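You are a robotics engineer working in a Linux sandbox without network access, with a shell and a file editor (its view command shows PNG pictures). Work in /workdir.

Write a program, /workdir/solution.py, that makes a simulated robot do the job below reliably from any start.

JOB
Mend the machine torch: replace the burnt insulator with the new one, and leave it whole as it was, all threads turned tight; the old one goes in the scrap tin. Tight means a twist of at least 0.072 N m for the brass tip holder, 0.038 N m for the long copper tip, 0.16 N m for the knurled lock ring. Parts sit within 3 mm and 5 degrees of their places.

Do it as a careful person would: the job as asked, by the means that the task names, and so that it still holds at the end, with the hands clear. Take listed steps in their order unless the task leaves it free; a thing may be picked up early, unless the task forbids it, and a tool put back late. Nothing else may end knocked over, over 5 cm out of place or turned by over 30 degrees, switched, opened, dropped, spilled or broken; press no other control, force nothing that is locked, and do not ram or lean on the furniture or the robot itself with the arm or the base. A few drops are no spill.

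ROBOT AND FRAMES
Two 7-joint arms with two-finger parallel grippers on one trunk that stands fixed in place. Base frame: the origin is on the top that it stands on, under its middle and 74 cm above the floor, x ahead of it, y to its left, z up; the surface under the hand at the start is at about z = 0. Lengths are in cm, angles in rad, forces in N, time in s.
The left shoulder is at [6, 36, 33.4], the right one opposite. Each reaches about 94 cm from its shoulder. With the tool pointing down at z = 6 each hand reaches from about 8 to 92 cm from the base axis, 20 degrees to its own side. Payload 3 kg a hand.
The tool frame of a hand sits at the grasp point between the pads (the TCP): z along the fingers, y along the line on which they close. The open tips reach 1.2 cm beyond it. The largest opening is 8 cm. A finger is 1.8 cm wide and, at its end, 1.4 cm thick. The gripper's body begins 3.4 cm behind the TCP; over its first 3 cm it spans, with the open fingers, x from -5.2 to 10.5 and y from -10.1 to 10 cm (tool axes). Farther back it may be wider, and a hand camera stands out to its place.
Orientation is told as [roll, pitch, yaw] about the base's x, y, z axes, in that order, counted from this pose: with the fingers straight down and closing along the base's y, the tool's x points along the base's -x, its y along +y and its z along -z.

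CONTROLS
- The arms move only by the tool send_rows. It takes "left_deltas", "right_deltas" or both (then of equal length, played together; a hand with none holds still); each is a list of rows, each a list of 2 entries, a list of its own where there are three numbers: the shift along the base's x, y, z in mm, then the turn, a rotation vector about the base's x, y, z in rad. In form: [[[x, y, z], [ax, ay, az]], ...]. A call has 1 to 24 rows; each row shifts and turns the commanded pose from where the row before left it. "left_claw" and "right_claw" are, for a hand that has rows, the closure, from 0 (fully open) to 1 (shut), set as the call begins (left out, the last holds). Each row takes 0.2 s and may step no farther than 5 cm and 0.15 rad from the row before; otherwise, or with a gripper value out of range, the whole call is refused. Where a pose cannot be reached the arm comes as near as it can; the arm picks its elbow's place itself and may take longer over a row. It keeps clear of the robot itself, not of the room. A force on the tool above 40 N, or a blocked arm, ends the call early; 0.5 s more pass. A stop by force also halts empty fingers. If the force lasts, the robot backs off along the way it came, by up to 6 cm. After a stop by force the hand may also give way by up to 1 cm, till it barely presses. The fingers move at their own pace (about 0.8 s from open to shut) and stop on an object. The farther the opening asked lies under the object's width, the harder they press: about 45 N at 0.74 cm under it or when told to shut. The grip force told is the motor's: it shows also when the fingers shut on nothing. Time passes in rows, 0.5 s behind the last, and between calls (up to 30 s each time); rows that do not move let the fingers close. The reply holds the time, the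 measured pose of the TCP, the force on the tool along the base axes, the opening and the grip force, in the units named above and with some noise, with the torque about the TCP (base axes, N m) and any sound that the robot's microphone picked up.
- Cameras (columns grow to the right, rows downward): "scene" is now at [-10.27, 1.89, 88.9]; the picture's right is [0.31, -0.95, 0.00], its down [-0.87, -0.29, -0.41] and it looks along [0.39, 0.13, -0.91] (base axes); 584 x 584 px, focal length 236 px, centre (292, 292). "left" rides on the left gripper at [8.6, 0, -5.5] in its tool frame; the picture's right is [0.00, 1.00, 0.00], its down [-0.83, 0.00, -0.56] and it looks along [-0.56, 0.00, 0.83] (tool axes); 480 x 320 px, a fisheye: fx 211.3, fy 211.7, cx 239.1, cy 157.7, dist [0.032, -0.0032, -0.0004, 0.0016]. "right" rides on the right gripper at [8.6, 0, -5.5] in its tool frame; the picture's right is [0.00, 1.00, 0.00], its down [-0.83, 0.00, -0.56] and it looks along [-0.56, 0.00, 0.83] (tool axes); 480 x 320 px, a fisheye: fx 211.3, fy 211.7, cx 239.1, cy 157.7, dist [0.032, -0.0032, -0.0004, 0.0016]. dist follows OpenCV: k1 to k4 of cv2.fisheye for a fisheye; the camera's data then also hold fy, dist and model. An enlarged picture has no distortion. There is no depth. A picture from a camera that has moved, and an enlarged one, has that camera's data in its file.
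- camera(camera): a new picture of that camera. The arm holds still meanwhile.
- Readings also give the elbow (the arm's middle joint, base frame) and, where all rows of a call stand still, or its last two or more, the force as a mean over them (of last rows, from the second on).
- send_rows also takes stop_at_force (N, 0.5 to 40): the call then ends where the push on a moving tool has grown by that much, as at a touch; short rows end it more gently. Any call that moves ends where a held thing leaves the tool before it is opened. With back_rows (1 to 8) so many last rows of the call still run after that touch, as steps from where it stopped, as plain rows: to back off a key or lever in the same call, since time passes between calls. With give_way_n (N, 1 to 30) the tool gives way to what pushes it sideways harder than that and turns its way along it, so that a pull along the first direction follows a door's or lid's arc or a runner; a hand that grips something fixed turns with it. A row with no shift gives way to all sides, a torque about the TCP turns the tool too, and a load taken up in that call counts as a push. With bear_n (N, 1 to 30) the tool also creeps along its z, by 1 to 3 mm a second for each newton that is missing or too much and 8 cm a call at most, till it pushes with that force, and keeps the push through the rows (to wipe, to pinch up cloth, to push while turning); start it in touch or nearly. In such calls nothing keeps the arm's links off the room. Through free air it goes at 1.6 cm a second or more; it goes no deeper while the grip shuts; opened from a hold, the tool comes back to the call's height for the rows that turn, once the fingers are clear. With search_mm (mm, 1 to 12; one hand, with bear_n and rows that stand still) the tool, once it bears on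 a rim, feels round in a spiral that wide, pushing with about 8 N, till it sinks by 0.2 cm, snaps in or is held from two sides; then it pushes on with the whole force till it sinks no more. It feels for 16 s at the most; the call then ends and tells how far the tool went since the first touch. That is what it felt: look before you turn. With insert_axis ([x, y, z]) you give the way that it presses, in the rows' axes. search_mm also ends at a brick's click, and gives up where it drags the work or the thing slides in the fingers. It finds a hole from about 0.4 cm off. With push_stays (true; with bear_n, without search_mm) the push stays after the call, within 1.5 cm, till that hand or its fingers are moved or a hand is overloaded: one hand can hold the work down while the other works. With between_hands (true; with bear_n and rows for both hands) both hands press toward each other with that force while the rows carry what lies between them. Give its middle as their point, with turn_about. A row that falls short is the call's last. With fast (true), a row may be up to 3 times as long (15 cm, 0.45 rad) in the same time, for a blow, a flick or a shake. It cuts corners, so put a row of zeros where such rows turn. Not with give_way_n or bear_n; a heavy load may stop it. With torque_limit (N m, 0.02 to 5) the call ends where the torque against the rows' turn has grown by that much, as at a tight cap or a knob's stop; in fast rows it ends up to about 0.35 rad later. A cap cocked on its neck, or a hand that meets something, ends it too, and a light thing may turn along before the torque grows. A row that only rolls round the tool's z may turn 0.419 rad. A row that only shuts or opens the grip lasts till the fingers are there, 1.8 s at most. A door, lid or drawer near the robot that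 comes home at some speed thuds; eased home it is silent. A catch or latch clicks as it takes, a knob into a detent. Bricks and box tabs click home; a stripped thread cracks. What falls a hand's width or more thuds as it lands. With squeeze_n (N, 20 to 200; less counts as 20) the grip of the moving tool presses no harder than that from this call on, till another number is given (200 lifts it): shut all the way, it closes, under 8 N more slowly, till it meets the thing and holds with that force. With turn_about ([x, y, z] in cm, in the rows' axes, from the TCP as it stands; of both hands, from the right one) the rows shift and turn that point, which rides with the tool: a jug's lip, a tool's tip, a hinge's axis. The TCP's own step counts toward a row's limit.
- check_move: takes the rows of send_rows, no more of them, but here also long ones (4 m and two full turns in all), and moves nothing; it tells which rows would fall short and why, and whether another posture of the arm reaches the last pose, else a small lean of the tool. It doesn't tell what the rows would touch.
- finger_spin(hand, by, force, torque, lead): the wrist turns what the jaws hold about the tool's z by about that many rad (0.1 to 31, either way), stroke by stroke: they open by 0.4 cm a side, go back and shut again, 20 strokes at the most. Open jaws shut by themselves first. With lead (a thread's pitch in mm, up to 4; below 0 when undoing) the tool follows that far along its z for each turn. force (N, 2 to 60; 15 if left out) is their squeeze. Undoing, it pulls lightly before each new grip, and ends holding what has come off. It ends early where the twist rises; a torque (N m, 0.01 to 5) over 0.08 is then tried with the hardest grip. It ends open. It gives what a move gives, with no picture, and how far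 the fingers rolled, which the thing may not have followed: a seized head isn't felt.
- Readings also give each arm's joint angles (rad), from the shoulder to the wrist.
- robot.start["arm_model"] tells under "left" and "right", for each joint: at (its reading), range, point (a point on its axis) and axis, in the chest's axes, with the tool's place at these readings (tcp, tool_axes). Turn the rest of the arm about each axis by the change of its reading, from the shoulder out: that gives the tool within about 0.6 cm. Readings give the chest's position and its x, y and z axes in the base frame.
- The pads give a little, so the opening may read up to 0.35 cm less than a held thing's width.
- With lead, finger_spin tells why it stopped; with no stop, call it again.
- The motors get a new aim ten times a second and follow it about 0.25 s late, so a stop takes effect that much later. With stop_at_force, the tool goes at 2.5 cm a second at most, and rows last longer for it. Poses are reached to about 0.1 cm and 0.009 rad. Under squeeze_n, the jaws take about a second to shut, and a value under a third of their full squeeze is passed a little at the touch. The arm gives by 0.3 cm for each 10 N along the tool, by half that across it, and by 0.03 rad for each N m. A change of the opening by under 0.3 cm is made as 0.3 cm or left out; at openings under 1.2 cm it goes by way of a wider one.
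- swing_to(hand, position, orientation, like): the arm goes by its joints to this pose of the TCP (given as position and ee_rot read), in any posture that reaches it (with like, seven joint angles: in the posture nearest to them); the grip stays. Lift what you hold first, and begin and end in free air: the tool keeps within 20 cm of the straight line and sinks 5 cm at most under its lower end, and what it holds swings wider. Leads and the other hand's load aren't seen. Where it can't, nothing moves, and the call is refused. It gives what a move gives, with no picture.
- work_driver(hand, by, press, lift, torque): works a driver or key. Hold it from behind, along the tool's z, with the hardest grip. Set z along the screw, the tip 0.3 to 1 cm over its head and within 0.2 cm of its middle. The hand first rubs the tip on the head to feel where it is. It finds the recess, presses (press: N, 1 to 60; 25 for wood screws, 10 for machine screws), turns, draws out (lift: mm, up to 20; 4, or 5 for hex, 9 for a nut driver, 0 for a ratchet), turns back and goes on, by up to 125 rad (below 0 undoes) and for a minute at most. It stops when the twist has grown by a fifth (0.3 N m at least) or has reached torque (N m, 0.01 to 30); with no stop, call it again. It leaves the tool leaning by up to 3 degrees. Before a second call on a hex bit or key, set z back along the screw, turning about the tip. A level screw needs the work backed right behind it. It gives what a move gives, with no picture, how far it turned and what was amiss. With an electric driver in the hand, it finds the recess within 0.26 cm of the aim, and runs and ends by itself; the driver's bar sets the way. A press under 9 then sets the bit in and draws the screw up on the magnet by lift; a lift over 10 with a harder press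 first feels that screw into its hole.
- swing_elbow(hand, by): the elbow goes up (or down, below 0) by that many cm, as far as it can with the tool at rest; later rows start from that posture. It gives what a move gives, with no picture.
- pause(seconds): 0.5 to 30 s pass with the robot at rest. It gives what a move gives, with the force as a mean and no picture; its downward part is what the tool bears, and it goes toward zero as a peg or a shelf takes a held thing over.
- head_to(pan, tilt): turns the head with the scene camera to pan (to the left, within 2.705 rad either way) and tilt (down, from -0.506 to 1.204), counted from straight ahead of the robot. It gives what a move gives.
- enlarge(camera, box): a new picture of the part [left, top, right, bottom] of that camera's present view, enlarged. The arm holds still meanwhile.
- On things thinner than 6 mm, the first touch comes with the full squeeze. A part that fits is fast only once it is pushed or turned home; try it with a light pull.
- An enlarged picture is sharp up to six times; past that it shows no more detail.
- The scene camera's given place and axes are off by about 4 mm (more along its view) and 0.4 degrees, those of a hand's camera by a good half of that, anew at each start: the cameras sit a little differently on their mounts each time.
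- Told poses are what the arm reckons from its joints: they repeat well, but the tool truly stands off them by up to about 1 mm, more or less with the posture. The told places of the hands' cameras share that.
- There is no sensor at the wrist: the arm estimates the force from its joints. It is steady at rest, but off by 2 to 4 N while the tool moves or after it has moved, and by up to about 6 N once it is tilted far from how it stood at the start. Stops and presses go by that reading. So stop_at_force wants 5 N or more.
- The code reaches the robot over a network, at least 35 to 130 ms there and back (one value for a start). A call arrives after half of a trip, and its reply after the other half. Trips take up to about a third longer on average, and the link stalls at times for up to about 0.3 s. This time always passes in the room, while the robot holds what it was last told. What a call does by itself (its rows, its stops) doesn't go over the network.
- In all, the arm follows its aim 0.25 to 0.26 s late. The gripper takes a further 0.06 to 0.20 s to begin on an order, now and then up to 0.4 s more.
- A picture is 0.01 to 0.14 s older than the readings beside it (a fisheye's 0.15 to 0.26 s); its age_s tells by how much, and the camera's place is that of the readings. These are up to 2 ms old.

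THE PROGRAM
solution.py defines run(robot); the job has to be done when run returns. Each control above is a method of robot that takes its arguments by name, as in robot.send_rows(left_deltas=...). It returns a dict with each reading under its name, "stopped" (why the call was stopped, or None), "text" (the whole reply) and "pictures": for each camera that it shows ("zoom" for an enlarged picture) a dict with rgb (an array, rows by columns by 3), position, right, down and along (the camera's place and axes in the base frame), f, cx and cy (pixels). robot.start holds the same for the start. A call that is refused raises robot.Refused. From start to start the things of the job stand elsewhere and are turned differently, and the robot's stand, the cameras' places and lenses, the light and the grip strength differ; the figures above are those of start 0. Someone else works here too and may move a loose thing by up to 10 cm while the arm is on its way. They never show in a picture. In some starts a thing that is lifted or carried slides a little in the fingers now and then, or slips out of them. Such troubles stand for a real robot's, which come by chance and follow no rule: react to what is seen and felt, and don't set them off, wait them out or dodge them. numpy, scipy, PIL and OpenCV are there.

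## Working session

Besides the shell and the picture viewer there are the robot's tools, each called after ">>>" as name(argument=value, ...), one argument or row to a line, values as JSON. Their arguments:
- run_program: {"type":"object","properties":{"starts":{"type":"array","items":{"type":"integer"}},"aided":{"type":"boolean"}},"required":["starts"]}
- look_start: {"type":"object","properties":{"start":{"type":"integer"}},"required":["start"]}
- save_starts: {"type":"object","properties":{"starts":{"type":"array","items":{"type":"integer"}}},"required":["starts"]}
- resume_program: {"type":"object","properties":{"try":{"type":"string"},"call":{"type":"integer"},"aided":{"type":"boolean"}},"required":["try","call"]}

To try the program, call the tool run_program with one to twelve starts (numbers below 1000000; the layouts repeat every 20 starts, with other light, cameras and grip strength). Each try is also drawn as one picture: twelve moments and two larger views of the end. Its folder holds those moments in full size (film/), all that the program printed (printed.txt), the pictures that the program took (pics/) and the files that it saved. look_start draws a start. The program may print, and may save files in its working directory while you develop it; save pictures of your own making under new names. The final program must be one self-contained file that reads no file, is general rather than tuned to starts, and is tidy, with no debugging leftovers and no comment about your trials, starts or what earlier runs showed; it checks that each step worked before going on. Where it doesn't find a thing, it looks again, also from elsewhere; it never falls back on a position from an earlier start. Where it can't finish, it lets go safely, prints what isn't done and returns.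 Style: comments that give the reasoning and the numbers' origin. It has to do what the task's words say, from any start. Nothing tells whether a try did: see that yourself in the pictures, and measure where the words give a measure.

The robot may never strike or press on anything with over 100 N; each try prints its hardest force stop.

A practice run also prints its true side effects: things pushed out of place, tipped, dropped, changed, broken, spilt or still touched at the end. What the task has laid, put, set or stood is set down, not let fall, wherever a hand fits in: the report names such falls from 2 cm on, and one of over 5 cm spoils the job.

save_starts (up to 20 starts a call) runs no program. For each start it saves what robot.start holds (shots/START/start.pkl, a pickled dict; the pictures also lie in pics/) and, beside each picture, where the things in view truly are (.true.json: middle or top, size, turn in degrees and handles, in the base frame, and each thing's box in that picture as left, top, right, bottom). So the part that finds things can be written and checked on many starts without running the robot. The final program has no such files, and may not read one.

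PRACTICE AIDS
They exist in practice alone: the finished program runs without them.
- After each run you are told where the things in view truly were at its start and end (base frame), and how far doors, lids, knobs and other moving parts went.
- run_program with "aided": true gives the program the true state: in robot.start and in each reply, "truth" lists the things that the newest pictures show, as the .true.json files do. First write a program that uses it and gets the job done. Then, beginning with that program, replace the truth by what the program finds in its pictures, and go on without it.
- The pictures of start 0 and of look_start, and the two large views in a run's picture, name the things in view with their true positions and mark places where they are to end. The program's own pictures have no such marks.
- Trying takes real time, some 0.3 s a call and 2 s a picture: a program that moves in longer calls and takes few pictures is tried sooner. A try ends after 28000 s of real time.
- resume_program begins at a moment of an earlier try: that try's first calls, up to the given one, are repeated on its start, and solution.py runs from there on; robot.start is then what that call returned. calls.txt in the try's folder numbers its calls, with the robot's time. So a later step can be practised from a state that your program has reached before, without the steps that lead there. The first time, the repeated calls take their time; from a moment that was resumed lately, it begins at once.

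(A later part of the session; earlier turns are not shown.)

```bash
cd /workdir && sed -n 1,350p dev/p4_job.py
```

```text
# ---------------------------------------------------------------- the job

TRIES = 8
HOVER = 2.3  # the TCP's height over a part for a look at it: the finger tips are 1.1 clear
# The pitches at which the hand still gets its finger tips down to the table: the camera
# is in the way beyond the first, the box on the hand's back beyond the second.
LOW, HIGH = np.radians([-30, 50])
PITCHES = np.radians([0, 20, -15, 35, -30, 50])
# What the hand does at a part, as (turn, pitch): one grip, or two a quarter turn apart.
ONCE, TWICE = [(0.0, 0.0)], [(turn, 0.0) for turn in np.linspace(0, np.pi / 2, 7)]


class Job:
    def __init__(self, robot):
        self.robot = robot
        self.arms = Arm(robot, "left"), Arm(robot, "right")
        self.main = self.helper = self.active = None
        self.torch = self.plate = self.leaflet = self.tin = None
        self.on_torch = {OLD, DIFFUSER, HOLDER, NOZZLE}
        self.places = {}  # the foot and the axis of each part that is off the torch and not in a hand
        # The robot's own mast with its foot and bracket, and the arms' bases.
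        self.body = [post([0, 0], 5, 9), slab(np.zeros(3), (7.5, 3, 12)), post([-1, 0], 3, 99),
                     *[post(arm.base - [3, 0], 11, 40) for arm in self.arms]]

    # ---- room to move

    @property
    def stack(self):
        """The height of the torch's top as it is now."""
        return max([STEM_TOP] + [part.seat + part.height for part in self.on_torch])

    def things(self, but=None):
        """The obstacles on the table; none before the survey, whose poses are over them all."""
        if self.leaflet is None:
            return []
        found = [easel(self.leaflet), slab(self.tin, TIN, hollow=True)]
        found += [rod(part, *place) for part, place in self.places.items() if part is not but]
        if but is not TORCH:
            # The plate counts 0.2 lower: the fingers may come as near to its top as to the table.
            found += [slab(self.plate, np.subtract(PLATE, 0.2 * UP)), slab(self.plate, BLOCK),
                      post(self.torch, RING.radius, NECK_TOP), post(self.torch, 1.3, self.stack)]
            found += [post(xy, 0.7, top) for *xy, top in placed(BOLTS, self.plate)]
        return found

    def room(self, p, things, opening, load=None):
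        """How far the hand and its load are, at that pose, from the nearest of the things."""
        points = np.vstack([HAND, finger_points(opening)]) @ tool_axes(*p[3:]).T
        if load:
            points = np.vstack([points, shell([-load.radius] * 2 + [-load.hang], [load.radius] * 2 + [0])])
        return min([distance(p[:3] + points).min() for distance in things], default=99)

    def floor(self, points):
        """The height at which a part would stand at each point."""
        levels = (self.tin, TIN, TIN_FLOOR), (self.plate, PLATE, PLATE[2])
        return np.max([z * (slab(place, size)(points * [1, 1, 0]) < 0) for place, size, z in levels], 0)

    def lowest_way(self, arm, goal, then):
        """The stops of the lowest way to the goal that keeps 1.5 clear and that the arm can
        follow, also on through the poses of then. None if there is no such way.

        Nothing on the table overhangs, so straight up and down is always free. An empty hand
        stays over 11, which clears the tallest loose part even if that has been moved.
        """
        things, opening = self.things(), max(arm.opening, arm.width)

        def way(style, height):
            a, b = raised(arm.aim, max(arm.aim[2], height)), raised(goal, max(goal[2], height))
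            middle = (a + b) / 2
            return {"straight": [a, b], "turn first": [a, np.r_[a[:3], b[3:]], b],
                    "turn last": [a, np.r_[b[:3], a[3:]], b],
                    "mid table": [a, np.r_[28, 0, middle[2:4], 0], b],
                    "far out": [a, np.r_[arm.base + 55 * unit(middle[:2] - arm.base), middle[2:4], 0], b]}[style]

        def clear(stops):
            return all(self.room(p, things, opening, arm.load) > 1.5
                       for a, b in zip(stops, stops[1:]) for p in line(a, b, 2.0, 0.2))

        styles = ["straight", "turn first", "turn last", "mid table", "far out"]
        for height in np.arange(11, 42, 2.0):
            for style in [s for s in styles if clear(way(s, height))]:
                stops = way(style, height) + [goal]
                if arm.can(stops + list(then)):
                    return stops
                styles.remove(style)
        return None

    def route(self, arm, goal, then=()):
        """Make the arm ready and find its way, if need be from an easier posture."""
        if self.active not in (None, arm):
            self.rest(self.active)  # only one arm at a time is over the work
        self.active = arm
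        arm.straighten()
        stops = self.lowest_way(arm, goal, then)
        if stops is None and abs(arm.joints[2] - arm.ease) > 0.5:
            arm.untwist()
            stops = self.lowest_way(arm, goal, then)
        return stops

    def travel(self, arm, goal):
        stops = self.route(arm, goal)
        if stops is None:
            raise Setback(f"the {arm.side} arm has no free way to {goal[:3].round()}")
        arm.follow(arm.path(stops, 3.0 if arm.load else 4.0))

    def rest(self, arm):
        """Out ahead of its own base, where the elbow stands over the shoulder."""
        self.travel(arm, pose(arm.base + [48, 6 * arm.sign], 38, 0.0))

    def over_torch(self, arm, roll=0.0):
        self.travel(arm, pose(self.torch, self.stack + 3, arm.heading(self.torch) + roll))

    def grips(self, arm, part, point, series=ONCE, yaw=None, opening=None, aside=0.0, up=0.0):
        """The poses in which the arm can go through a series of (turn, pitch) with its TCP at
        a point of the part, or as low over it as the hand gets. Empty if it cannot.

        The yaw that the series counts from is free unless it is given.
        aside and up shift the TCP from there, across the pads and upward.
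        """
        yaws = arm.heading(point) + around(4, np.pi / 24) if yaw is None else yaw + TURN * np.arange(-2, 3)
        heights = [max(point[2], self.floor(point) + hand_depth(pitch)) + up for _, pitch in series]
        options = [[pose(point + aside * tool_axes(y, 0)[:, 0], z, y + turn, pitch)
                    for z, (turn, pitch) in zip(heights, series)] for y in yaws]
        things, scores = self.things(but=part) + self.body, np.full(len(yaws), -np.inf)
        for k, poses in enumerate(options):
            if all(map(arm.may_reach, poses)):
                room = min(self.room(p, things, opening or part.opening) for p in poses)
                # Room counts up to 2.5; beyond that the yaw nearest to the wrist's middle wins.
                if room > 0.25:
                    scores[k] = min(room, 2.5) - 0.25 * abs(np.mean(poses, 0)[3] - arm.heading(point))
        while scores.max() > -np.inf:
            k = scores.argmax()
            if self.route(arm, raised(options[k][0], heights[0] + 4), options[k]):
                return options[k]
            scores[np.abs(yaws - yaws[k]) < 0.6] = -np.inf
        return []

    # ---- finding things

    def overview(self, arm):
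        """Pictures from high over the table: two looking ahead, then one looking back.
        All are taken 44 or more from the arm's base, which keeps its elbow over its shoulder."""
        for y, yaw in ((-4, 0.0), (-17, 0.0), (-5, -3.6)):
            goal = pose([24, y * arm.sign], 36, yaw * arm.sign)
            if self.route(arm, goal):
                self.travel(arm, goal)
                yield arm.look()

    def find_tin(self, views, places):
        tin, score = locate(views, is_red, border(TIN, -0.8, TIN[2]), border(TIN, 1.2, TIN[2] / 2), places)
        if score > LOCATED:
            self.tin = tin
        return score > LOCATED

    def table_places(self, leaflet):
        """Places and turns for a large thing, in front of the leaflet with its printed pictures."""
        places = lattice(np.arange(10, 60, 1.5), np.arange(-42, 43, 1.5), np.arange(8) * np.pi / 8)
        return places[easel(leaflet)(places * [1, 1, 0]) > 3]

    def find_furnishings(self, views):
        """The leaflet, the torch's plate and the tin; False unless the views show all three."""
        facing_us = lattice(np.arange(28, 66, 1.5), np.arange(-40, 41, 2), around(0.7, 0.07) - np.pi / 2)
        leaflet, score = locate(views, is_white, leaflet_border(-0.9), leaflet_border(0.9), facing_us)
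        places = self.table_places(leaflet)
        plate, plate_score = locate(views, is_blue, border(PLATE, -0.7, PLATE[2]),
                                    border(PLATE, 1.0, PLATE[2] / 2), places)
        if min(score, plate_score) < LOCATED or not self.find_tin(views, places):
            return False
        self.leaflet, self.plate, self.torch = leaflet, plate, plate[:2].copy()
        self.arms[1].least_y = self.torch[1] - WALL
        return True

    def look_round(self):
        for arm in self.arms[::-1]:
            views = []
            for view in self.overview(arm):
                views.append(view)
                if len(views) > 1 and self.find_furnishings(views):
                    return
        raise Setback("the torch, the tin and the leaflet are not all to be seen")

    def calibrate(self, arm):
        """Find the torch's axis and how far the camera sits from its told place.

        That error turns with the hand and the torch does not, so two opposite views part them.
        """
        if arm.mount is None and not any(self.overview(arm)):
            raise Setback(f"the {arm.side} camera gets no view of the table")
        for rolls in ((1.5, -1.6), (-0.3, -3.1)):
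            terms, feet, scores = [], [], []
            for roll in rolls:
                self.over_torch(arm, roll * arm.sign)
                guess = at(self.torch, TORCH.seat)
                score, foot, _ = fit_upright(arm.zoom(TORCH, guess, 1.0), TORCH, guess, 1.8, depth=True)
                terms.append(np.c_[np.eye(3, 2), -arm.axes])
                feet.append(foot - TORCH.seat * UP)
                scores.append(score)
            solution = np.linalg.lstsq(np.vstack(terms), np.hstack(feet), rcond=None)[0]
            if min(scores) > SEEN:
                self.torch, arm.eye_error = solution[:2], arm.eye_error + solution[2:]
                self.plate[:2] = self.torch
                return
        raise Setback(f"the {arm.side} camera does not make out the torch")

    def feel_axis(self, part):
        """Gripping a part that is screwed down pulls the hand onto the torch's axis along the line
        of closing, so two grips a quarter turn apart give the axis in the arm's own reckoning:
        to 0.1 on the nozzle, which gives a little, and to 0.03 on the holder."""
        arm = self.main
        self.over_torch(arm, arm.sign * np.pi / 4)
        arm.feel_to(part.seat + part.hold, 12, part.opening)
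        for roll in (0, -arm.sign * np.pi / 2):
            arm.go(pose(self.torch, arm.aim[2], arm.aim[3] + roll))
            arm.shut()
            arm.expect(part)
            closing = arm.axes[:2, 1]
            self.torch = self.torch + closing * (closing @ (arm.pos[:2] - self.torch))
            arm.open(part.opening)
        arm.rise(self.stack + 3)

    def sightings(self, part):
        """Look all over the table with one hand's camera and then the other's. Yields
        (score, foot, axis) for each patch of the part's colour, read as upright and as fallen."""
        table = lattice(np.arange(-6, 70, 0.4), np.arange(-56, 56, 0.4), [0])
        table[:, 2] = self.floor(table) + part.height / 2
        reach = 1.2 + part.height / 3  # the patch may be anywhere along the part
        for arm in sorted(self.arms, key=lambda a: a is not self.active):
            things = self.things() + self.body
            for view in self.overview(arm):
                points = table[view.shows(table)]
                # The tin and the plate lend a small part their colour, except in an enlarged picture.
                for picture in (view, *(arm.zoom(part, at(xy, 0), 7) for xy in (self.tin, self.torch))):
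                    for _, spot in zip(range(4), spots(picture, part, points, things)):
                        ground = at(spot, self.floor(spot))
                        close = arm.zoom(part, ground, reach + part.height / 3)
                        found = max((fit(close, part, ground, reach, close.mask(part.colour))
                                     for fit in (fit_upright, fit_fallen)), key=lambda found: found[0])
                        if found[0] < FOUND / 2:  # a shadow or a stain: the next views pass it over
                            points = points[np.linalg.norm(points - spot, axis=1) > reach]
                        yield found

    def search(self, part):
        """Find the part on the table; False if it is nowhere to be seen."""
        self.places.pop(part, None)
        best = FOUND
        for score, foot, axis in self.sightings(part):
            if score > best:
                best, place = score, (foot, axis)
            if best > SURE:
                break
        if best > FOUND:
            self.places[part] = place
        return best > FOUND

    def sits(self, part, z, slack=0.55):
        """Whether the part is seen on the torch with its foot at z, from one of three sides.
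        A picture tells that height to 0.3."""
        arm = self.main
        for roll in (0, -1.0, 1.0):
            self.over_torch(arm, roll)
            found, score = level(arm.zoom(part, at(self.torch, part.seat), 1.0), part, self.torch)
            if score > SEEN and abs(found - z) < slack:
                return True
        return False

    # ---- taking and putting

    def pick(self, arm, part, poses, widths=None):
        """Take the part off the table. A grip centres it along the line of closing only, so
        for the stem it is gripped a second time, a quarter turn on."""
        foot, axis = self.places[part]
        first, last, opening = poses[0], poses[-1], (widths or part.widths)[1] + SPARE
        arm.open(opening)
        self.travel(arm, raised(first, foot[2] + part.height + HOVER))
        if axis is UP and not first[4]:  # only then does the camera see it past the fingers
            score, seen, _ = fit_upright(arm.zoom(part, foot, 1.2), part, foot, 1.5)
            if score < SEEN:
                raise Setback(f"the {part.name} is not where it was")
            arm.go(pose(first[:3] + seen - foot, *arm.aim[2:]))
        if not arm.feel_to(first[2], 8):
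            raise Setback(f"something is in the way of the {part.name}")
        arm.shut()
        centre = arm.pos
        if last is not first:
            arm.expect(part)
            arm.open(opening)
            arm.go(pose(centre, *last[2:]))
            arm.shut()
        arm.expect(part, widths)
        del self.places[part]
        arm.load, arm.offset = part, (centre - arm.pos) @ arm.axes[:, 0]
        arm.rise(arm.aim[2] + 3, step=1.0)

    def lift_off(self, part):
        """Draw the part off the torch with the main hand."""
        arm = self.main
        if part is HOLDER:
            self.undo(HOLDER_THREAD)
        else:
            self.over_torch(arm)
            arm.feel_to(part.seat + part.hold, 10, part.opening)
            arm.shut()
            arm.expect(part)
        grip, arm.load, arm.offset = arm.aim, part, 0.0
        self.on_torch.remove(part)
        if not arm.feel_to(self.stack + part.hang + 1.5, 10):
            arm.feel_to(grip[2], 10)
            arm.open()
            self.on_torch.add(part)
            if part is NOZZLE:  # its ring takes the thread again if it falls back onto it
                arm.rise(self.stack + 3)
                self.unscrew(RING_THREAD, RING_THREAD.turns)
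            raise Setback(f"the {part.name} is stuck on the torch")

    def set_down(self, arm, goal):
        """Lower the load at that pose until it bears, which it should 0.3 before the hand stops."""
        part = arm.load
        self.travel(arm, raised(goal, goal[2] + part.sag + 1.0))
        arm.feel_to(goal[2] - 0.3, 6)
        arm.open()
        self.places[part] = at(goal, self.floor(goal[:3])), UP
        arm.rise(self.places[part][0][2] + part.height + HOVER)

    def park(self, arm, next_arm, series=None, hold=None):
        """Put the arm's load on a free spot of the table that next_arm reaches too. The spot has
        room for the series (see grips), whose first pose puts it down, with the TCP at hold."""
        part = arm.load
        series = series or (TWICE if arm is self.main else ONCE)
        points = lattice(np.arange(13, 48), np.arange(-34, 35), [0])
        room = np.min([distance(points) for distance in self.things() + self.body + [slab(self.tin, TIN)]], 0)
        # The hand sweeps a circle of 11 at a height that only the torch and the nozzle reach.
        tall = [self.torch] + [foot for other, (foot, _) in self.places.items() if NOZZLE in (other, part)]
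        apart = np.array([np.linalg.norm(points[:, :2] - xy[:2], axis=1) for xy in tall])
        scores = np.minimum(room, 7) + np.minimum(apart.min(0), 14) - 0.1 * apart[0]
        scores += np.minimum(np.linalg.norm(points, axis=1) - 21, 0)  # the arms shy away from the mast
        for a in self.arms:
            # Well within the reach of the arms that need it, and well off the other's base.
            near, far = (NEAR + 5, FAR - 13) if a in (arm, next_arm) else (NEAR - 4, 99)
            scores += 2 * np.minimum(a.reach(points) - near, 0) + np.minimum(far - a.reach(points), 0)
        for _ in range(20):
            foot = points[scores.argmax()]
            poses = self.grips(arm, part, at(foot, hold or part.hold), series)
            if poses:
                return self.set_down(arm, poses[0])
            scores[np.linalg.norm(points - foot, axis=1) < 4] = -np.inf
        raise Setback(f"there is no free spot for the {part.name}")

    def ways_to_move(self, part):
        """The grips that may move a part as it stands or lies, the most useful first: the point,
        yaw and pitch, the widths, and the series and height for putting it down again."""
        foot, axis = self.places[part]
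```

```bash
cd /workdir && sed -n 351,690p dev/p4_job.py
```

```text
        if axis is UP:
            for pitch in PITCHES:
                yield foot + part.hold * UP, None, pitch, part.widths, [(0.0, pitch)] if pitch else None, None
            return
        # A fallen part is gripped across its middle, and stood up by pitching the hand through a
        # quarter turn. For the table to allow that, the hand has to lean over its top end first.
        middle, top = foot + axis * part.height / 2, np.arctan2(axis[1], axis[0])
        steady = 0.7 * np.arctan(2 * part.radius / part.height)  # from this tilt it settles on its foot
        for side, pitch in ((1, LOW), (-1, HIGH), (1, 0.0)):
            upright = pitch + side * (np.pi / 2 + part.droop)
            end = next(p for p in np.linspace(upright, 0, 50) if hand_depth(p) < max(part.height / 2, 1.8))
            if abs(upright - end) < steady:
                yield middle, top + np.pi * (side > 0), pitch, part.widths, [(0.0, end)], part.height / 2 - 0.2
        # Where there is no room for that, any grip will do to lay it where there is.
        # The closing fingers turn a part that they meet askew.
        for turn in sorted(np.arange(-7, 9) * np.pi / 8, key=lambda turn: abs(np.sin(turn))):
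            most = part.widths[1] * abs(np.cos(turn)) + (part.height + 0.3) * abs(np.sin(turn))
            for pitch in PITCHES if most + SPARE < 8 else ():
                yield middle, top + np.pi - turn, pitch, (0.6, most), [(0.0, pitch), (turn, LOW)], part.radius

    def move(self, part, next_arm):
        """Bring a part that next_arm cannot take as it is to a better spot, with whichever arm can.
        False if neither can get at it, not even with the side or the very tip of the pads."""
        fallen = self.places[part][1] is not UP
        arms = sorted(self.arms, key=lambda a: a is not next_arm)
        for up, aside, way, arm in itertools.product((0, 0.5), (0, 0.6, -0.6), self.ways_to_move(part), arms):
            point, yaw, pitch, widths, series, hold = way
            poses = self.grips(arm, part, point, [(0.0, pitch)], yaw, widths[1] + SPARE, aside, up)
            if poses:
                self.pick(arm, part, poses, widths)
                if fallen:
                    arm.rise(self.stack + 3)  # it sticks out sideways
                self.park(arm, next_arm, series, hold)
                if fallen and not self.search(part):
                    raise Setback(f"the {part.name} has rolled away")
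                return True
        return False

    def fetch(self, arm, part, series):
        """End with the part upright in that arm's hand, wherever it is now."""
        if part in self.on_torch:
            self.lift_off(part)
            if arm is self.main:
                return
            self.park(self.main, arm)
        if part not in self.places:
            raise Setback(f"the {part.name} is lost")
        for _ in range(5):
            foot, axis = self.places[part]
            poses = axis is UP and self.grips(arm, part, foot + part.hold * UP, series)
            if poses:
                return self.pick(arm, part, poses)
            # If it cannot even be moved, a part within the hand's span may be in the way.
            apart = {p: np.linalg.norm(f - foot) for p, (f, _) in self.places.items() if not self.in_tin(p)}
            others = sorted((p for p in apart if p is not part and apart[p] < 11), key=apart.get)
            if not self.move(part, arm) and not any(self.move(other, self.main) for other in others):
                break
        raise Setback(f"the {arm.side} hand cannot get at the {part.name}")

    def in_tin(self, part):
        return part in self.places and slab(self.tin, TIN)(self.places[part][0]) < 0

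    def look_at_tin(self, arm, yaw):
        """Find the tin again from just over it, or else from the overview: it is a loose thing."""
        self.travel(arm, pose(self.tin, TIN[2] + 4, yaw))
        nearby = self.tin + lattice(around(3, 1), around(3, 1), around(0.4, 0.2))
        if not self.find_tin([arm.look()], nearby):
            if not any(self.find_tin([view], self.table_places(self.leaflet)) for view in self.overview(arm)):
                raise Setback("the tin is nowhere to be seen")

    def grip_in_tin(self, arm, part):
        poses = self.grips(arm, part, at(self.tin, TIN_FLOOR + part.hold))
        return poses[0] if poses else None

    # ---- threads

    def stroke_ends(self, thread):
        """The yaw at which the hand comes down round the part, and the other end of the longest
        stroke that has room and that the arm can make."""
        arm = self.main
        yaws = arm.heading(self.torch) - arm.sign * np.linspace(*thread.rolls, 25)
        grips = [thread.grip(self.torch, yaw, thread.tight) for yaw in yaws]
        things = self.things(but=TORCH) + self.body
        free = [self.room(p, things, thread.opening) > 2 for p in grips]
        spans = [(a, b) for a in range(25) for b in range(a + 5, 25) if all(free[a:b + 1])]
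        while spans:
            a, b = max(spans, key=lambda span: span[1] - span[0])
            way = [pose(self.torch, self.stack + 4, yaws[a]), raised(grips[a], self.stack + 4)]
            if arm.can(way + grips[a:b:3] + [grips[b]]):
                return yaws[a], yaws[b]
            spans = [(c, d) for c, d in spans if max(abs(c - a), abs(d - b)) > 2]
        raise Setback(f"there is no room to turn the {thread.part.name}")

    def engage(self, thread, z):
        """Come down round the part from above. Returns the lowest and highest yaw of a stroke."""
        arm = self.main
        self.over_torch(arm)
        entry, far = self.stroke_ends(thread)
        grip = thread.grip(self.torch, entry, z)
        arm.go(pose(self.torch, self.stack + 4, entry))
        arm.go(raised(grip, self.stack + 4))
        if not arm.feel_to(grip[2], 15, thread.opening):
            raise Setback(f"something is in the way of the {thread.part.name}")
        return np.sort([entry, far])

    def disengage(self, thread, ends):
        """Leave the part the way the hand came in."""
        arm = self.main
        entry = ends[::-arm.sign][0]
        arm.open(thread.opening)
        self.swing_back(thread, entry, thread.loose)
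        arm.rise(self.stack + 4, step=2.5)
        arm.go(pose(self.torch, arm.aim[2], entry))

    def swing_back(self, thread, yaw, z):
        """Open the fingers and sweep round to that yaw."""
        arm = self.main
        arm.follow([arm.aim] + thread.sweep(self.torch, [arm.aim[3], yaw], z), thread.opening)

    def comes_free(self):
        """Pull by 0.3, which is 10 N: a free part lets the hand rise by that, a thread by half at most."""
        arm = self.main
        held, before = arm.aim, arm.pos[2]
        arm.play([raised(held, held[2] + 0.3)] * 2)
        free = arm.pos[2] - before > 0.17
        arm.play([held])
        return free

    def undo(self, thread, done=0.0):
        """Unscrew the part, of whose turns so many are done, until it comes free, and keep hold
        of it. Returns the strokes' ends."""
        arm = self.main
        ends = self.engage(thread, thread.tight + done * thread.lead)
        stroke = (ends[1] - ends[0]) / TURN
        for turns in done + np.arange(0, thread.turns + 3, stroke):
            z = min(thread.tight + turns * thread.lead, thread.loose)
            self.swing_back(thread, ends[0], z)
            arm.shut(30)  # the jaws then pass 0.4 N m on the holder and 0.8 on the ring
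            arm.expect(thread.part)
            arm.play(thread.sweep(self.torch, ends, z, stroke * thread.lead))
            if turns + stroke > thread.turns - 0.6 and self.comes_free():
                return ends
        raise Setback(f"the {thread.part.name} does not come undone")

    def tighten(self, thread, ends, turns):
        """Screw the part home; turns of it are done.

        The jaws serve as a torque wrench. At 20 N they ride up the corners of the holder's
        hexagon at 0.25 N m and those of the ring's knurl at 0.55, over three times what is asked
        and half of what the threads stand. So the last turn goes row by row until they open.
        """
        arm = self.main
        stroke = (ends[1] - ends[0]) / TURN
        for turns in np.arange(turns, thread.turns + 3, stroke):
            z = max(thread.loose - turns * thread.lead, thread.tight + 0.05)
            self.swing_back(thread, ends[1], z)
            arm.shut(20)
            arm.expect(thread.part)
            # Aiming 0.1 low presses the part with 3 N, so that its thread takes.
            poses = thread.sweep(self.torch, ends[::-1], z - 0.1, -stroke * thread.lead * (turns < thread.turns))
            quick = int(np.clip((thread.turns - 0.7 - turns) / stroke, 0, 1) * len(poses))
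            arm.play(poses[:quick])
            narrowest = arm.width
            for p in poses[quick:]:
                if not arm.play([p]):
                    break
                narrowest = min(narrowest, arm.width)
                if arm.width > narrowest + 0.07:  # half the way from a flat to a corner of the knurl
                    return
        raise Setback(f"the {thread.part.name} does not come tight")

    # ---- the steps

    def survey(self, _):
        left = self.arms[0]
        self.rest(left)
        self.look_round()
        if not self.search(NEW):
            raise Setback(f"the {NEW.name} is nowhere to be seen")
        # The slanted hand needs room in front of its own base, so the farther arm works the
        # torch. The left one is preferred by 6: it has no wall beside its elbow.
        self.helper, self.main = sorted(self.arms, key=lambda a: a.reach(self.torch) + 6 * (a is left))
        for arm in (self.helper, self.main):
            self.calibrate(arm)
        self.feel_axis(NOZZLE)

    def unscrew(self, thread, done=0.0):
        self.disengage(thread, self.undo(thread, done))

    def take_off(self, part):
        """The part waits on the table, or stays where it has landed."""
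        if part in self.on_torch:
            self.lift_off(part)
            self.park(self.main, self.main)

    def scrap(self, part):
        """Lay the part on the tin's floor and see that it lies there."""
        if not self.in_tin(part):
            arm = next((a for a in (self.main, self.helper) if self.grip_in_tin(a, part) is not None), None)
            if arm is None:
                raise Setback("no hand can get into the tin")
            self.fetch(arm, part, ONCE)
            goal = self.grip_in_tin(arm, part)
            if goal is not None:
                self.look_at_tin(arm, goal[3])
            if goal is None or np.linalg.norm(self.tin[:2] - goal[:2]) > 1.5:
                raise Setback("the tin is not where it was")
            self.set_down(arm, pose(self.tin, *goal[2:]))
            self.look_at_tin(arm, goal[3])
            foot = self.places[part][0]
            score, foot, _ = fit_upright(arm.zoom(part, foot, 2.0), part, foot, 2.0)
            if score < SEEN or slab(self.tin, TIN)(foot) > 0:
                raise Setback(f"the {part.name} is not seen in the tin")

    def put_on(self, part):
        """Lower the part over the stem onto its seat; the holder also takes its thread."""
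        arm = self.main
        self.fetch(arm, part, TWICE)
        self.travel(arm, pose(self.torch, self.stack + part.hang + 1.5, arm.heading(self.torch)))
        ends = np.sort(self.stroke_ends(HOLDER_THREAD))[::-1] if part is HOLDER else [arm.aim[3]]
        axis = self.torch - arm.offset * tool_axes(ends[0], 0)[:2, 0]
        # The parts have a play of 0.1. One that meets a rim stops 1.4 or more over its seat, and is
        # tried again by that play to one side after another. 14 N is less than the grip holds.
        for shift in [0, *[0.11 * np.array([np.cos(a), np.sin(a)]) for a in 2.4 * np.arange(6)]]:
            arm.go(pose(axis + shift, arm.aim[2], ends[0]))
            if arm.feel_to(part.seat + part.hold - 0.1, 14, slack=1.0):
                break
            arm.rise(arm.aim[2] + 0.5)
        else:
            raise Setback(f"the {part.name} does not go down onto its seat")
        if part is HOLDER:
            arm.play(HOLDER_THREAD.sweep(self.torch, ends, arm.aim[2], -0.08))
            if self.comes_free():
                raise Setback(f"the {part.name} does not take its thread")
        arm.open(part.opening)
        self.on_torch.add(part)
        arm.rise(self.stack + 3)
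        if not self.sits(part, part.seat):
            raise Setback(f"the {part.name} is not seen on its seat")

    def screw_home(self, thread):
        """A thread that jams in its first turns feels tight too, but leaves its part too high."""
        ends = self.engage(thread, thread.loose)
        self.tighten(thread, ends, thread.started)
        self.disengage(thread, ends)
        if not self.sits(thread.part, thread.home, thread.loose - thread.tight - 0.25):
            raise Setback(f"the {thread.part.name} is tight but not seen to be home")

    def tighten_tip(self, _):
        """The tip was never undone; a short turn with the pads slipping on it makes sure of it."""
        arm = self.main
        self.over_torch(arm)
        arm.feel_to(TIP_GRIP, 10, 2.4)
        arm.shut(20)
        if not 0.7 < arm.width < 1.1:
            raise Setback("the tip is not in its holder")
        arm.play(line(arm.aim, arm.aim - [0, 0, 0, 0.4, 0], turn=0.05))
        arm.open()
        arm.rise(self.stack + 3)

    def steps(self):
        return [("find the things", self.survey, None),
                ("undo the lock ring", self.unscrew, RING_THREAD),
                ("take off the nozzle", self.take_off, NOZZLE),
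                ("feel for the stem's axis", lambda _: self.feel_axis(HOLDER), None),
                ("take off the tip holder", self.take_off, HOLDER),
                ("take off the gas diffuser", self.take_off, DIFFUSER),
                ("scrap the burnt insulator", self.scrap, OLD),
                ("fit the new insulator", self.put_on, NEW),
                ("fit the gas diffuser", self.put_on, DIFFUSER),
                ("fit the tip holder", self.put_on, HOLDER),
                ("tighten the tip holder", self.screw_home, HOLDER_THREAD),
                ("tighten the tip", self.tighten_tip, None),
                ("fit the nozzle", self.put_on, NOZZLE),
                ("tighten the lock ring", self.screw_home, RING_THREAD),
                ("clear the hands", lambda _: self.rest(self.main), None)]

    # ---- setbacks

    def withdraw(self):
        """Park what is held, or let go of it if it is stuck, and draw the hand back.
        True if a part was parked."""
        arm = self.active
        parks = arm.load and arm.feel_to(max(arm.aim[2], self.stack + arm.load.hang + 1.5), 10)
        if parks:
            self.park(arm, arm)
        if not arm.opening:
            arm.open()
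        z = max(self.stack + 3, min(arm.aim[2] + 4, 30), arm.aim[2])
        arm.play(arm.path([raised(arm.aim, z)], 2.5))  # or as far as the arm gets
        self.rest(arm)
        return parks

    def recover(self, subject):
        """Withdraw. If the step is about a part, look for what the hand has lost or missed.
        Unless that turns up on the table, the fingers will feel for it on the torch."""
        parked = self.withdraw()
        if not isinstance(subject, Part):
            return
        if not parked:
            self.places.pop(subject, None)
            self.on_torch.discard(subject)
        for part in (OLD, NEW, DIFFUSER, HOLDER, NOZZLE):
            if part not in self.places and part not in self.on_torch:
                self.on_torch.add(part)
                if not self.sits(part, part.seat) and self.search(part):
                    self.on_torch.remove(part)

    def insist(self, step, subject):
        """Repeat a step until it has worked. Returns the last setback if it never does."""
        setback = None
        for _ in range(TRIES):
            try:
                if setback:
                    self.recover(subject)
                step(subject)
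                return None
            except (Setback, self.robot.Refused) as why:
                setback = why
        return setback


def run(robot):
    job = Job(robot)
    steps = job.steps()
    for k, (_, step, subject) in enumerate(steps):
        setback = job.insist(step, subject)
        if setback:
            job.insist(lambda _: job.withdraw(), None)
            print(f"Stopped, as {setback}. Not done: {', '.join(name for name, *_ in steps[k:])}.")
            return
    print("The torch is mended and tight, and the burnt insulator is in the tin.")
```

```bash
cd /workdir && cat dev/p2_vision.py; cat dev/tweak.py; cat dev/ed.py
```

```text
# ---------------------------------------------------------------- seeing

FINGER_ROW = 205  # the fingers and the gripper's body fill a hand camera's picture from here down
EDGE = 0.03  # a slope of the log picture that is well over the grain's and the wood's
SEEN = 0.28  # an outline scores 0.45 and more on its part, 0.16 at the most on bare wood
FOUND, SURE = 0.32, 0.6  # with the colour: 0.45 to 0.85 on the part, less if it leans, up to 0.3 elsewhere
LOCATED = 0.45  # a border scores 0.6 and more on its thing


class View:
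    """A picture with its camera's data. wood is the table's colour for that camera."""

    def __init__(self, picture, eye_error, wood):
        self.rgb, self.wood = picture["rgb"], wood
        self.eye = np.array(picture["position"]) + eye_error
        self.axes = unit(np.array([picture[k] for k in ("right", "down", "along")], float))
        self.focal = np.array([picture["f"], picture.get("fy") or picture["f"]])
        self.middle = np.array([picture["cx"], picture["cy"]])
        self.lens = picture["dist"] if picture.get("model") == "fisheye" else None

    def project(self, points):
        d = (points - self.eye) @ self.axes.T
        r = np.maximum(np.hypot(d[..., 0], d[..., 1]), 1e-9)
        angle = np.minimum(np.arctan2(r, d[..., 2]), 1.5)
        if self.lens is None:
            radius = np.tan(angle)
        else:
            radius = angle * (1 + np.polyval([*self.lens[::-1], 0], angle * angle))
        return self.middle + self.focal * d[..., :2] * (radius / r)[..., None]

    def shows(self, points):
        """Which points fall in the part of a fisheye picture that the hand leaves free."""
        uv = self.project(points)
        return (np.linalg.norm(uv - self.middle, axis=-1) < 225) & (uv[..., 1] > 2) & (uv[..., 1] < FINGER_ROW)

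    def sample(self, image, points):
        """The image's values where the points fall; zero outside it."""
        uv, image = self.project(points).astype(np.float32).reshape(1, -1, 2), image.astype(np.float32)
        found = [cv2.remap(image, uv[:, k:k + 30000], None, cv2.INTER_LINEAR)  # it takes under 2 ** 15
                 for k in range(0, uv.shape[1], 30000)]
        return np.hstack(found).reshape(points.shape[:-1] + image.shape[2:])

    def logs(self, blur):
        """In logarithms an edge is as strong in the shade as in the light."""
        return np.log(cv2.GaussianBlur(self.rgb.astype(np.float32), (0, 0), blur) + 8)

    def colours(self):
        red, green, blue = self.logs(0.8).transpose(2, 0, 1)
        return np.dstack([red - green, blue - green, green]) - self.wood

    def mask(self, colour):
        return colour(*self.colours().transpose(2, 0, 1))

    def edges(self, point, step):
        """Cosine and sine of twice the gradient's direction, fading out where it is weak.

        They are blurred so that a search round the point, in such steps, misses no edge.
        """
        blur = max(1.0, 0.6 * step * self.focal[0] / np.linalg.norm(point - self.eye))
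        logs = self.logs(blur)
        gx, gy = (cv2.Sobel(logs, cv2.CV_32F, *order) * blur / 8 for order in ((1, 0), (0, 1)))
        xx, yy, xy = (gx * gx).mean(2), (gy * gy).mean(2), (gx * gy).mean(2)
        return np.dstack([xx - yy, 2 * xy]) / (xx + yy + EDGE ** 2)[..., None]


def border(size, grow, z):
    """Points round a rectangle of the given half sides, grown by so much."""
    steps = np.linspace(-1, 1, 7)
    points = lattice(steps, steps, [0])
    return points[np.abs(points).max(1) == 1] * (np.array(size) + grow) + z * UP


def leaflet_border(grow):
    """Points along the foot and up the lower half of both sides of the leaflet's face."""
    foot = [(a, 0, 0) for a in np.linspace(-20, 20, 21)]
    sides = [(s * (LEAFLET_HALF + grow), LEAFLET_LEAN * z, z) for s in (-1, 1) for z in range(2, 12)]
    return np.vstack([np.array(foot) + [0, -grow, 0], sides])


def locate(views, colour, inside, outside, places):
    """Find a large thing by its colour: the place (x, y, yaw) at which most of the points
    just inside its border show the colour and fewest of those just outside do.

    Starts from the best of the given places and returns the place and a score up to 1.
    """
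    masks = [cv2.GaussianBlur(v.mask(colour).astype(np.float32), (0, 0), 1.5) for v in views]

    def share(points):
        shown = [v.shows(points) for v in views]
        hits = sum(s * v.sample(m, points) for v, m, s in zip(views, masks, shown))
        return (hits / np.maximum(sum(shown), 1)).mean(-1)

    for reach in (3.0, 1.0, 0.3, 0.0):
        scores = np.concatenate([share(placed(inside, p)) - share(placed(outside, p))
                                 for p in np.array_split(places, len(places) // 2000 + 1)])
        best = places[scores.argmax()]
        places = best + reach * lattice(around(1, 0.25), around(1, 0.25), around(0.12, 0.03))
    return best, scores.max()


def outline(part, foot, axis, eye):
    """The part's edges that the eye sees, as points from its foot and their tangents."""
    to_eye = eye - foot
    across = to_eye - (to_eye @ axis) * axis
    u = unit(across)
    v = np.cross(axis, u)
    flat = np.diff(part.profile[:, 0]) == 0
    square = np.r_[True, flat] | np.r_[flat, True]
    rims = list(part.profile[square])
    if part.bore:
        rims.append((part.height * (to_eye @ axis > part.height / 2), part.bore))
    points, tangents = [], []
    for h, r in rims:
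        a = np.linspace(0, TURN, int(14 + 22 * r), endpoint=False)[:, None]
        points.append(h * axis + r * (np.cos(a) * u + np.sin(a) * v))
        tangents.append(np.cos(a) * v - np.sin(a) * u)
    for (h0, r0), (h1, r1) in zip(part.profile[:-1], part.profile[1:]):
        if h1 == h0:
            continue
        # A cone's wall turns away from the eye where the cosine of the angle from u is:
        cosine = (r0 + (r1 - r0) * (to_eye @ axis - h0) / (h1 - h0)) / np.linalg.norm(across)
        for side in (-1, 1) if abs(cosine) < 1 else ():
            w = cosine * u + side * np.sqrt(1 - cosine ** 2) * v
            a, b = h0 * axis + r0 * w, h1 * axis + r1 * w
            points.append(a + np.linspace(0.1, 0.9, int(2 + 4 * (h1 - h0)))[:, None] * (b - a))
            tangents.append(np.tile(unit(b - a), (len(points[-1]), 1)))
    points, tangents = np.vstack(points), np.vstack(tangents)
    rays = points[:, None] + unit(to_eye - points)[:, None] * np.arange(0.1, 9, 0.1)[:, None]
    seen = ~part.fills(rays, axis).any(1)
    return points[seen], tangents[seen]


def silhouette(part, foot, axis, eye):
    """Some 40 points, from the part's foot, that the eye sees it on, and as many just beside it."""
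    middle = axis * part.height / 2
    sight, u, v = np.linalg.svd([eye - foot - middle])[2]
    steps = around(np.hypot(part.height / 2, part.radius) + 0.6, 0.2)[:, None]
    plane = middle + steps[:, None] * u + steps * v
    covered = part.fills(plane[:, :, None] + steps * sight, axis).any(-1)
    near, far = (cv2.dilate(covered.astype(np.uint8), np.ones((n, n))) for n in (3, 5))
    return [points[::len(points) // 40 + 1] for points in (plane[covered], plane[far > near])]


def match(view, edges, part, feet, axis, mask=None):
    """For each foot, how well the picture's edges run along the part's outline (up to 1).

    Where the part might be anywhere, a mask of its colour is given, and more is asked, as
    corners and shadows fit two sides of an outline: the worst side counts as much as the whole,
    and the colour has to fill half of the silhouette more than of the ground beside it.
    """
    foot = feet.mean(0)
    points, tangents = outline(part, foot, axis, view.eye)
    pixels = view.project(foot + points)
    du, dv = (view.project(foot + points + 0.01 * tangents) - pixels).T
    angle = np.arctan2(dv, du)
    found = view.sample(edges, feet[:, None] + points)
    fits = -found[..., 0] * np.cos(2 * angle) - found[..., 1] * np.sin(2 * angle)
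    if mask is None:
        return fits.mean(1)
    outward = np.sign(((pixels - pixels.mean(0)) * np.c_[-dv, du]).sum(1))
    sides = np.maximum(outward * np.cos(angle - np.arange(8)[:, None] * TURN / 8), 0.01) ** 4
    worst = np.maximum((fits @ sides.T / sides.sum(1)).min(1), 0)
    on, beside = (view.sample(mask, feet[:, None] + p).mean(1) for p in silhouette(part, foot, axis, view.eye))
    return (fits.mean(1) + worst) / 2 * np.clip((on - beside) / 0.5, 0, 1)


def fit_upright(view, part, foot, reach, mask=None, depth=False):
    """Score, foot and axis of the upright part within reach of a guess, sought coarse to fine.

    With depth the height is sought too; only the long torch tells that in one picture.
    """
    for reach, step in ((reach, 0.12 if depth else 0.08), (0.25, 0.04), (0.06, 0.015)):
        feet = foot + lattice(around(reach, step), around(reach, step), around(min(reach, 1) * depth, step))
        scores = match(view, view.edges(foot, step), part, feet, UP, mask)
        foot = feet[scores.argmax()]
    return scores.max(), foot, UP


def fit_fallen(view, part, ground, reach, mask):
    """The same for a part that lies on its side within reach of a point of the ground."""
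    heading, middle = 0.0, ground + (part.radius + part.droop * (part.radius - part.height / 2)) * UP
    for reach, step, turns in ((reach, reach / 12, around(3.1, 0.15)), (0.4, 0.1, around(0.2, 0.05)),
                               (0.12, 0.04, around(0.06, 0.02))):
        edges, middles = view.edges(middle, step), middle + lattice(around(reach, step), around(reach, step), [0])
        axes = [unit(np.array([np.cos(h), np.sin(h), -part.droop])) for h in heading + turns]
        scores = np.array([match(view, edges, part, middles - a * part.height / 2, a, mask) for a in axes])
        k, n = np.unravel_index(scores.argmax(), scores.shape)
        heading, middle = heading + turns[k], middles[n]
    return scores.max(), middle - axes[k] * part.height / 2, axes[k]


def level(view, part, axis):
    """The height of the part's foot on the torch's axis, and its score."""
    feet = at(axis, part.seat) + lattice(around(0.06, 0.06), around(0.06, 0.06), np.arange(-1, 3, 0.03))
    scores = match(view, view.edges(feet[0], 0.05), part, feet, UP)
    return feet[scores.argmax(), 2], scores.max()


def spots(view, part, points, things):
    """The points, best first, where a patch of the part's colour stands out from its ground
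    and none of the known things is in the line of sight."""
    mask = view.mask(part.colour).astype(np.float32)
    scale = view.focal[0] / view.eye[2]  # pixels to the cm, which is about a part's radius
    patch, ground = (cv2.GaussianBlur(mask, (0, 0), size * scale) for size in (0.5, 1.6))
    scores = view.sample(patch - ground, points)
    points = points[np.argsort(-scores)[:np.sum(scores > 0.08)]]
    rays = np.linspace(points, view.eye, 80)
    points = points[np.min([distance(rays) for distance in things], (0, 1)) > 0.3]
    while len(points):
        yield points[0]
        points = points[np.linalg.norm(points - points[0], axis=1) > 3]
# practice only: made-up slips to exercise the recovery code
import numpy as np
MODE=dict(slip=0.7, absent=0.0)
def install(G, robot):
    Job, Arm = G['Job'], G['Arm']
    rng=np.random.default_rng(int(np.sum(robot.start['pictures']['left']['rgb'].astype(np.int64))))
    st=dict(left=None)
    absent=rng.random()<MODE['absent']
    insist=Job.insist
    def ins(self,step,subject):
        st['left']=None
        if isinstance(subject,G['Part']):
            if absent and subject in self.on_torch:
                robot.note('ABSENT search',subject.name,[round(float(s[0]),2) for s in self.sightings(subject)])
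            if rng.random()<MODE['slip']: st['left']=int(rng.integers(2,11))
        r=insist(self,step,subject)
        if absent and isinstance(subject,G['Part']) and subject not in self.on_torch and not r:
            robot.note('ABSENT sits',subject.name); self.sits(subject,subject.seat,0.8)
        return r
    Job.insist=ins
    play=Arm.play
    def pl(self,poses,opening=None,**o):
        if self.load and st['left'] is not None and not o:
            if st['left']>=len(poses): st['left']-=len(poses)
            else:
                k=st['left']; st['left']=None
                if k>1: play(self,poses[:k-1])
                part=self.load; self.load=None
                robot.note('SLIP',part.name,self.aim.round(1))
                play(self,poses[max(k-1,0):k+3],self.width+0.5)
                self.load=part; self.shut()
                return play(self,poses[k+3:])
        return play(self,poses,opening,**o)
    Arm.play=pl
A='/workdir/dev/p3_arm.py'; J='/workdir/dev/p4_job.py'; V='/workdir/dev/p2_vision.py'; Gm='/workdir/dev/p1_geometry.py'
def sub(f,a,b):
    s=open(f).read(); assert s.count(a)==1,(f,a,s.count(a)); open(f,'w').write(s.replace(a,b))
def span(f,a,b,new):
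    s=open(f).read(); assert s.count(a)==1,(a,s.count(a)); i=s.index(a); j=s.index(b,i+1); open(f,'w').write(s[:i]+new+s[j:])
```

```bash
cd /workdir && ls; ls -d */ | head; cat dev/v.sh dev/lg.sh; ls runs 2>/dev/null | tail -5; cat dev/trailer.py; cat dev/sum.py
```

```text
dev
pics
runs
shots
solution.py
start0
dev/
pics/
runs/
shots/
start0/
#!/bin/bash
# v.sh RUN FROM TO : compact view of log lines
sed -n "$2,$3p" /workdir/runs/$1/log.txt | grep -vE '^[0-9]+ (camera|enlarg|check_) [lr] +(camera|box|every|$)' | sed -E 's/(hardest press|stops so far)[^|]*\|?//g; s/ F\[[^]]*\] T\[[^]]*\]//; s/ g[0-9.]+ / /; s/ e\[[^,]*,([^,]*),([^]]*)\]/ (\1 \2)/; s/send_r //; s/stopped in row ([0-9]+) \([a-z]* hand\): (.{0,30}).{0,100}/STOP\1:\2/; s/ tip\[[^]]*\] y[-0-9]* t[0-9]*//; s/by=20 .{0,150}/ELB/; s/position=.*//; s/  +/ /g' | cut -c1-${W:-190}
#!/bin/bash
# compact log view: lg.sh RUNPREFIX [keepT]
cd /workdir/runs/$1 2>/dev/null || cd /workdir/runs/$1*/
X='s/zzzz//'; for k in T E Q; do case "$2" in *$k*) ;; *) X="$X; s/ $k\[[^]]*\]//";; esac; done
grep -vE '^[0-9]+ (camera|enlarg|check_) [lr] +(camera|box|$)' log.txt | sed -E "s/ e\[[^,]*,[^,]*,([^]]*)\]/ y\1/; $X; s/send_r //; s/stopped in row ([0-9]+) \([a-z]* hand\): (.{0,42}).{0,88}/STOP\1:\2/; s/squeeze_n=[0-9]*//; s/ tip\[[^]]*\] y[-0-9]* t[0-9]*//; s/  +/ /g" | cut -c1-230
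038_start50
038_start51
038_start53
038_start54
038_start57


# ======== DEV ONLY
import sys, pickle, time; sys.path.insert(0, '/workdir/dev')
from wrap import Proxy
import hooks
_run = run
def run(robot):
    robot = Proxy(robot)
    hooks.install(globals(), robot)
    try: _run(robot)
    except Exception as e:
        import traceback; open('crash.txt','w').write(traceback.format_exc()); print('CRASH',repr(e)[:100])
import re,sys,glob,numpy as np
# one-line health summary per run + anomalies
for run in sorted(glob.glob(f'/workdir/runs/{sys.argv[1]}*'),key=lambda s:int(s.split('start')[1])):
    L=open(run+'/log.txt').read().split('\n'); odd=[]; ey=[]; ax=''; ins=[]; lv=[]; fits=[]; tr={}; last=''; picks=[]; loc=[]
    for i,l in enumerate(L):
        for m in re.finditer(r'(\w+)\[([-\d.]+),([-\d.]+),([-\d.]+)\] y(-?\d+) t(\d+)',l): tr[m[1]]=[float(v) for v in m.groups()[1:]]
        m=re.search(r'^\d+ \w+ r .*E\[([^]]*)\]',l)
        if m: ey.append(float(m[1].split(',')[1]))
        if l.startswith('# AXIS') and not ax and 'noz' in tr:
            v=re.findall(r'\[([^]]*)\]',l); ax=str((10*(np.array(v[1].split(),float)-tr['noz'][:2])).round(1))
        m=re.match(r'# feel_to [\d.]+ 14 -> (.*)',l)
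        if m: ins.append(m[1][0])
        m=re.match(r'# level .* -> \((.*)',l)
        if m: lv.append(m[1][:4])
        m=re.match(r'# fit_upright .* -> \(([-\d.]+),',l)
        if m: fits.append(float(m[1]))
        m=re.match(r'# locate .*,([\d.]+)\)$',l)
        if m: loc.append(float(m[1]))
        if l.startswith('# !!') and l.split()[3:]!=last: odd.append(f'L{i} '+l[5:110]); last=l.split()[3:]
        l=l.split('stops so far')[0]
        if not l.startswith('#'):
            last=''
            if 'check_' not in l and re.search('out of reach|leant|blocked|thud|crack|left the tool|passed its limit|slid|sound',l): odd.append(l.split()[0]+' '+re.sub(r'^.*Q\[[^]]*\] *','',l)[:130])
    cnt=lambda k:sum(l.startswith('# >> '+k) for l in L)
    print(run.split('/')[-1],'axis',ax,'Ey',min(ey),'ins',' '.join(ins),'lv',' '.join(lv),'fit',min(fits or [0]),'loc',min(loc or [0]),'picks',cnt('pick'),'srch',cnt('search'),'untw',cnt('untwist'))
    for o in odd[:8]: print('    ',o)
```

```bash
cd /workdir && grep -n "out of reach" runs/038_start54/log.txt | grep -v check_ | cut -c1-600 | head -4; cat dev/hooks.py
```

```text
11:8 swing_ r t7.7 p[24.0,4.01,36.01] e[0.0,0.0,0.0] F[-1.0,-0.4,-0.4] T[-0.01,0.01,0.17] w8.02 g0.2 E[-2,-36,65] Q[0.6,-0.4,0.5,2.4,0.2,1.1,1.0] by=20 right hand out of reach, approached as far as the arm can: row 1 
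14:10 swing_ r t9.1 p[24.0,4.02,36.02] e[0.0,0.0,0.0] F[-0.9,-0.4,-0.4] T[-0.05,0.07,0.16] w8.02 g0.0 E[2,-37,66] Q[0.8,-0.4,0.3,2.4,0.1,1.1,1.1] by=20 right hand out of reach, approached as far as the arm can: row 1 
48:33 swing_ l t35.7 p[24.01,-3.99,36.01] e[0.0,0.0,0.0] F[-1.5,-0.8,0.6] T[0.0,-0.27,-0.09] w8.02 g0.0 E[-2,36,65] Q[0.5,-0.4,0.5,2.4,0.2,1.1,1.0] by=20 left hand out of reach, approached as far as the arm can: row 1 
54:37 swing_ l t39.8 p[31.95,-6.97,17.51] e[0.0,0.0,0.471] F[-2.1,0.1,-1.4] T[-0.18,-0.32,-0.04] w8.02 g0.0 E[14,27,64] Q[0.4,0.1,0.6,2.4,-0.1,0.7,1.6] by=20 left hand out of reach, approached as far as the arm can: row 1 
import pickle, time, numpy as np, functools
def install(G, robot):
    Job, Arm = G['Job'], G['Arm']
    def short(v):
        if isinstance(v,(G['Part'],)): return v.name.split()[0]
        if isinstance(v,G['Thread']): return v.part.name
        if isinstance(v,Arm): return v.side[0]
        if isinstance(v,G['View']): return 'V'
        if isinstance(v,np.ndarray): return str(v.round(2).tolist()).replace(' ','') if v.size<7 else 'A'
        if isinstance(v,(list,tuple)): return '('+','.join(short(x) for x in v)+')' if len(v)<4 else 'L'+short(v[0])
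        if isinstance(v,(float,np.floating)): return f'{v:.2f}'
        if callable(v): return v.__name__
        return str(v)
    def trace(owner,name,get,put,pre=False,skip=1):
        f=get(owner,name)
        @functools.wraps(f)
        def g(*a,**k):
            if pre: robot.note('>>',name,*[short(x) for x in a[skip:]])
            try: r=f(*a,**k)
            except Exception as e:
                robot.note('!!',name,type(e).__name__,e); raise
            if not pre: robot.note(name,*[short(x) for x in a[skip:]],'->',short(r))
            return r
        put(owner,name,g)
    for n in 'survey calibrate feel_axis search pick lift_off set_down park move insist recover scrap put_on undo tighten tighten_tip engage'.split():
        if hasattr(Job,n): trace(Job,n,getattr,setattr,True)
    for n in 'grips sits comes_free stroke_ends'.split(): trace(Job,n,getattr,setattr)
    trace(Arm,'untwist',getattr,setattr,True); trace(Arm,'feel_to',getattr,setattr)
    for n in ('fit_upright','fit_fallen','level','locate'): trace(G,n,dict.get,dict.__setitem__)
    trace(Arm,'lift_elbow',getattr,setattr,True)
    ow=Arm.off_wall
    def o(self,poses,*a):
        r=ow(self,poses,*a)
        if not r: robot.note('WALL',short(self.aim),short(poses[-1]),round(min(e[1] for e in self.elbows(poses)),1),round(self.least_y,1))
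        return r
    Arm.off_wall=o
    play=Arm.play
    def pl(self,poses,*a,**k):
        E=np.array(list(self.elbows(poses))); r=play(self,poses,*a,**k)
        if r and len(poses):
            err=np.linalg.norm(E[-1]-self.reply[self.side+'_elbow'])
            if err>1.5 or E[:,1].min()<self.least_y+3: robot.note('ELBOW',self.side[0],'err',round(err,1),'margin',round(E[:,1].min()-self.least_y,1),len(poses))
        return r
    Arm.play=pl
    view=Arm.view
    def v(self,picture):
        pickle.dump((picture,self.pos,self.axes,self.width,dict(robot.truth),self.eye_error,self.wood),open(f'v{robot.n:03d}.pkl','wb'))
        return view(self,picture)
    Arm.view=v
    fa=Job.feel_axis
    def f(self,part):
        t=self.torch.copy(); fa(self,part); robot.note('AXIS',t.round(2),self.torch.round(2),[a.eye_error.round(2) for a in self.arms])
    Job.feel_axis=f
    try:
        import tweak; tweak.install(G,robot)
    except ImportError: pass
```

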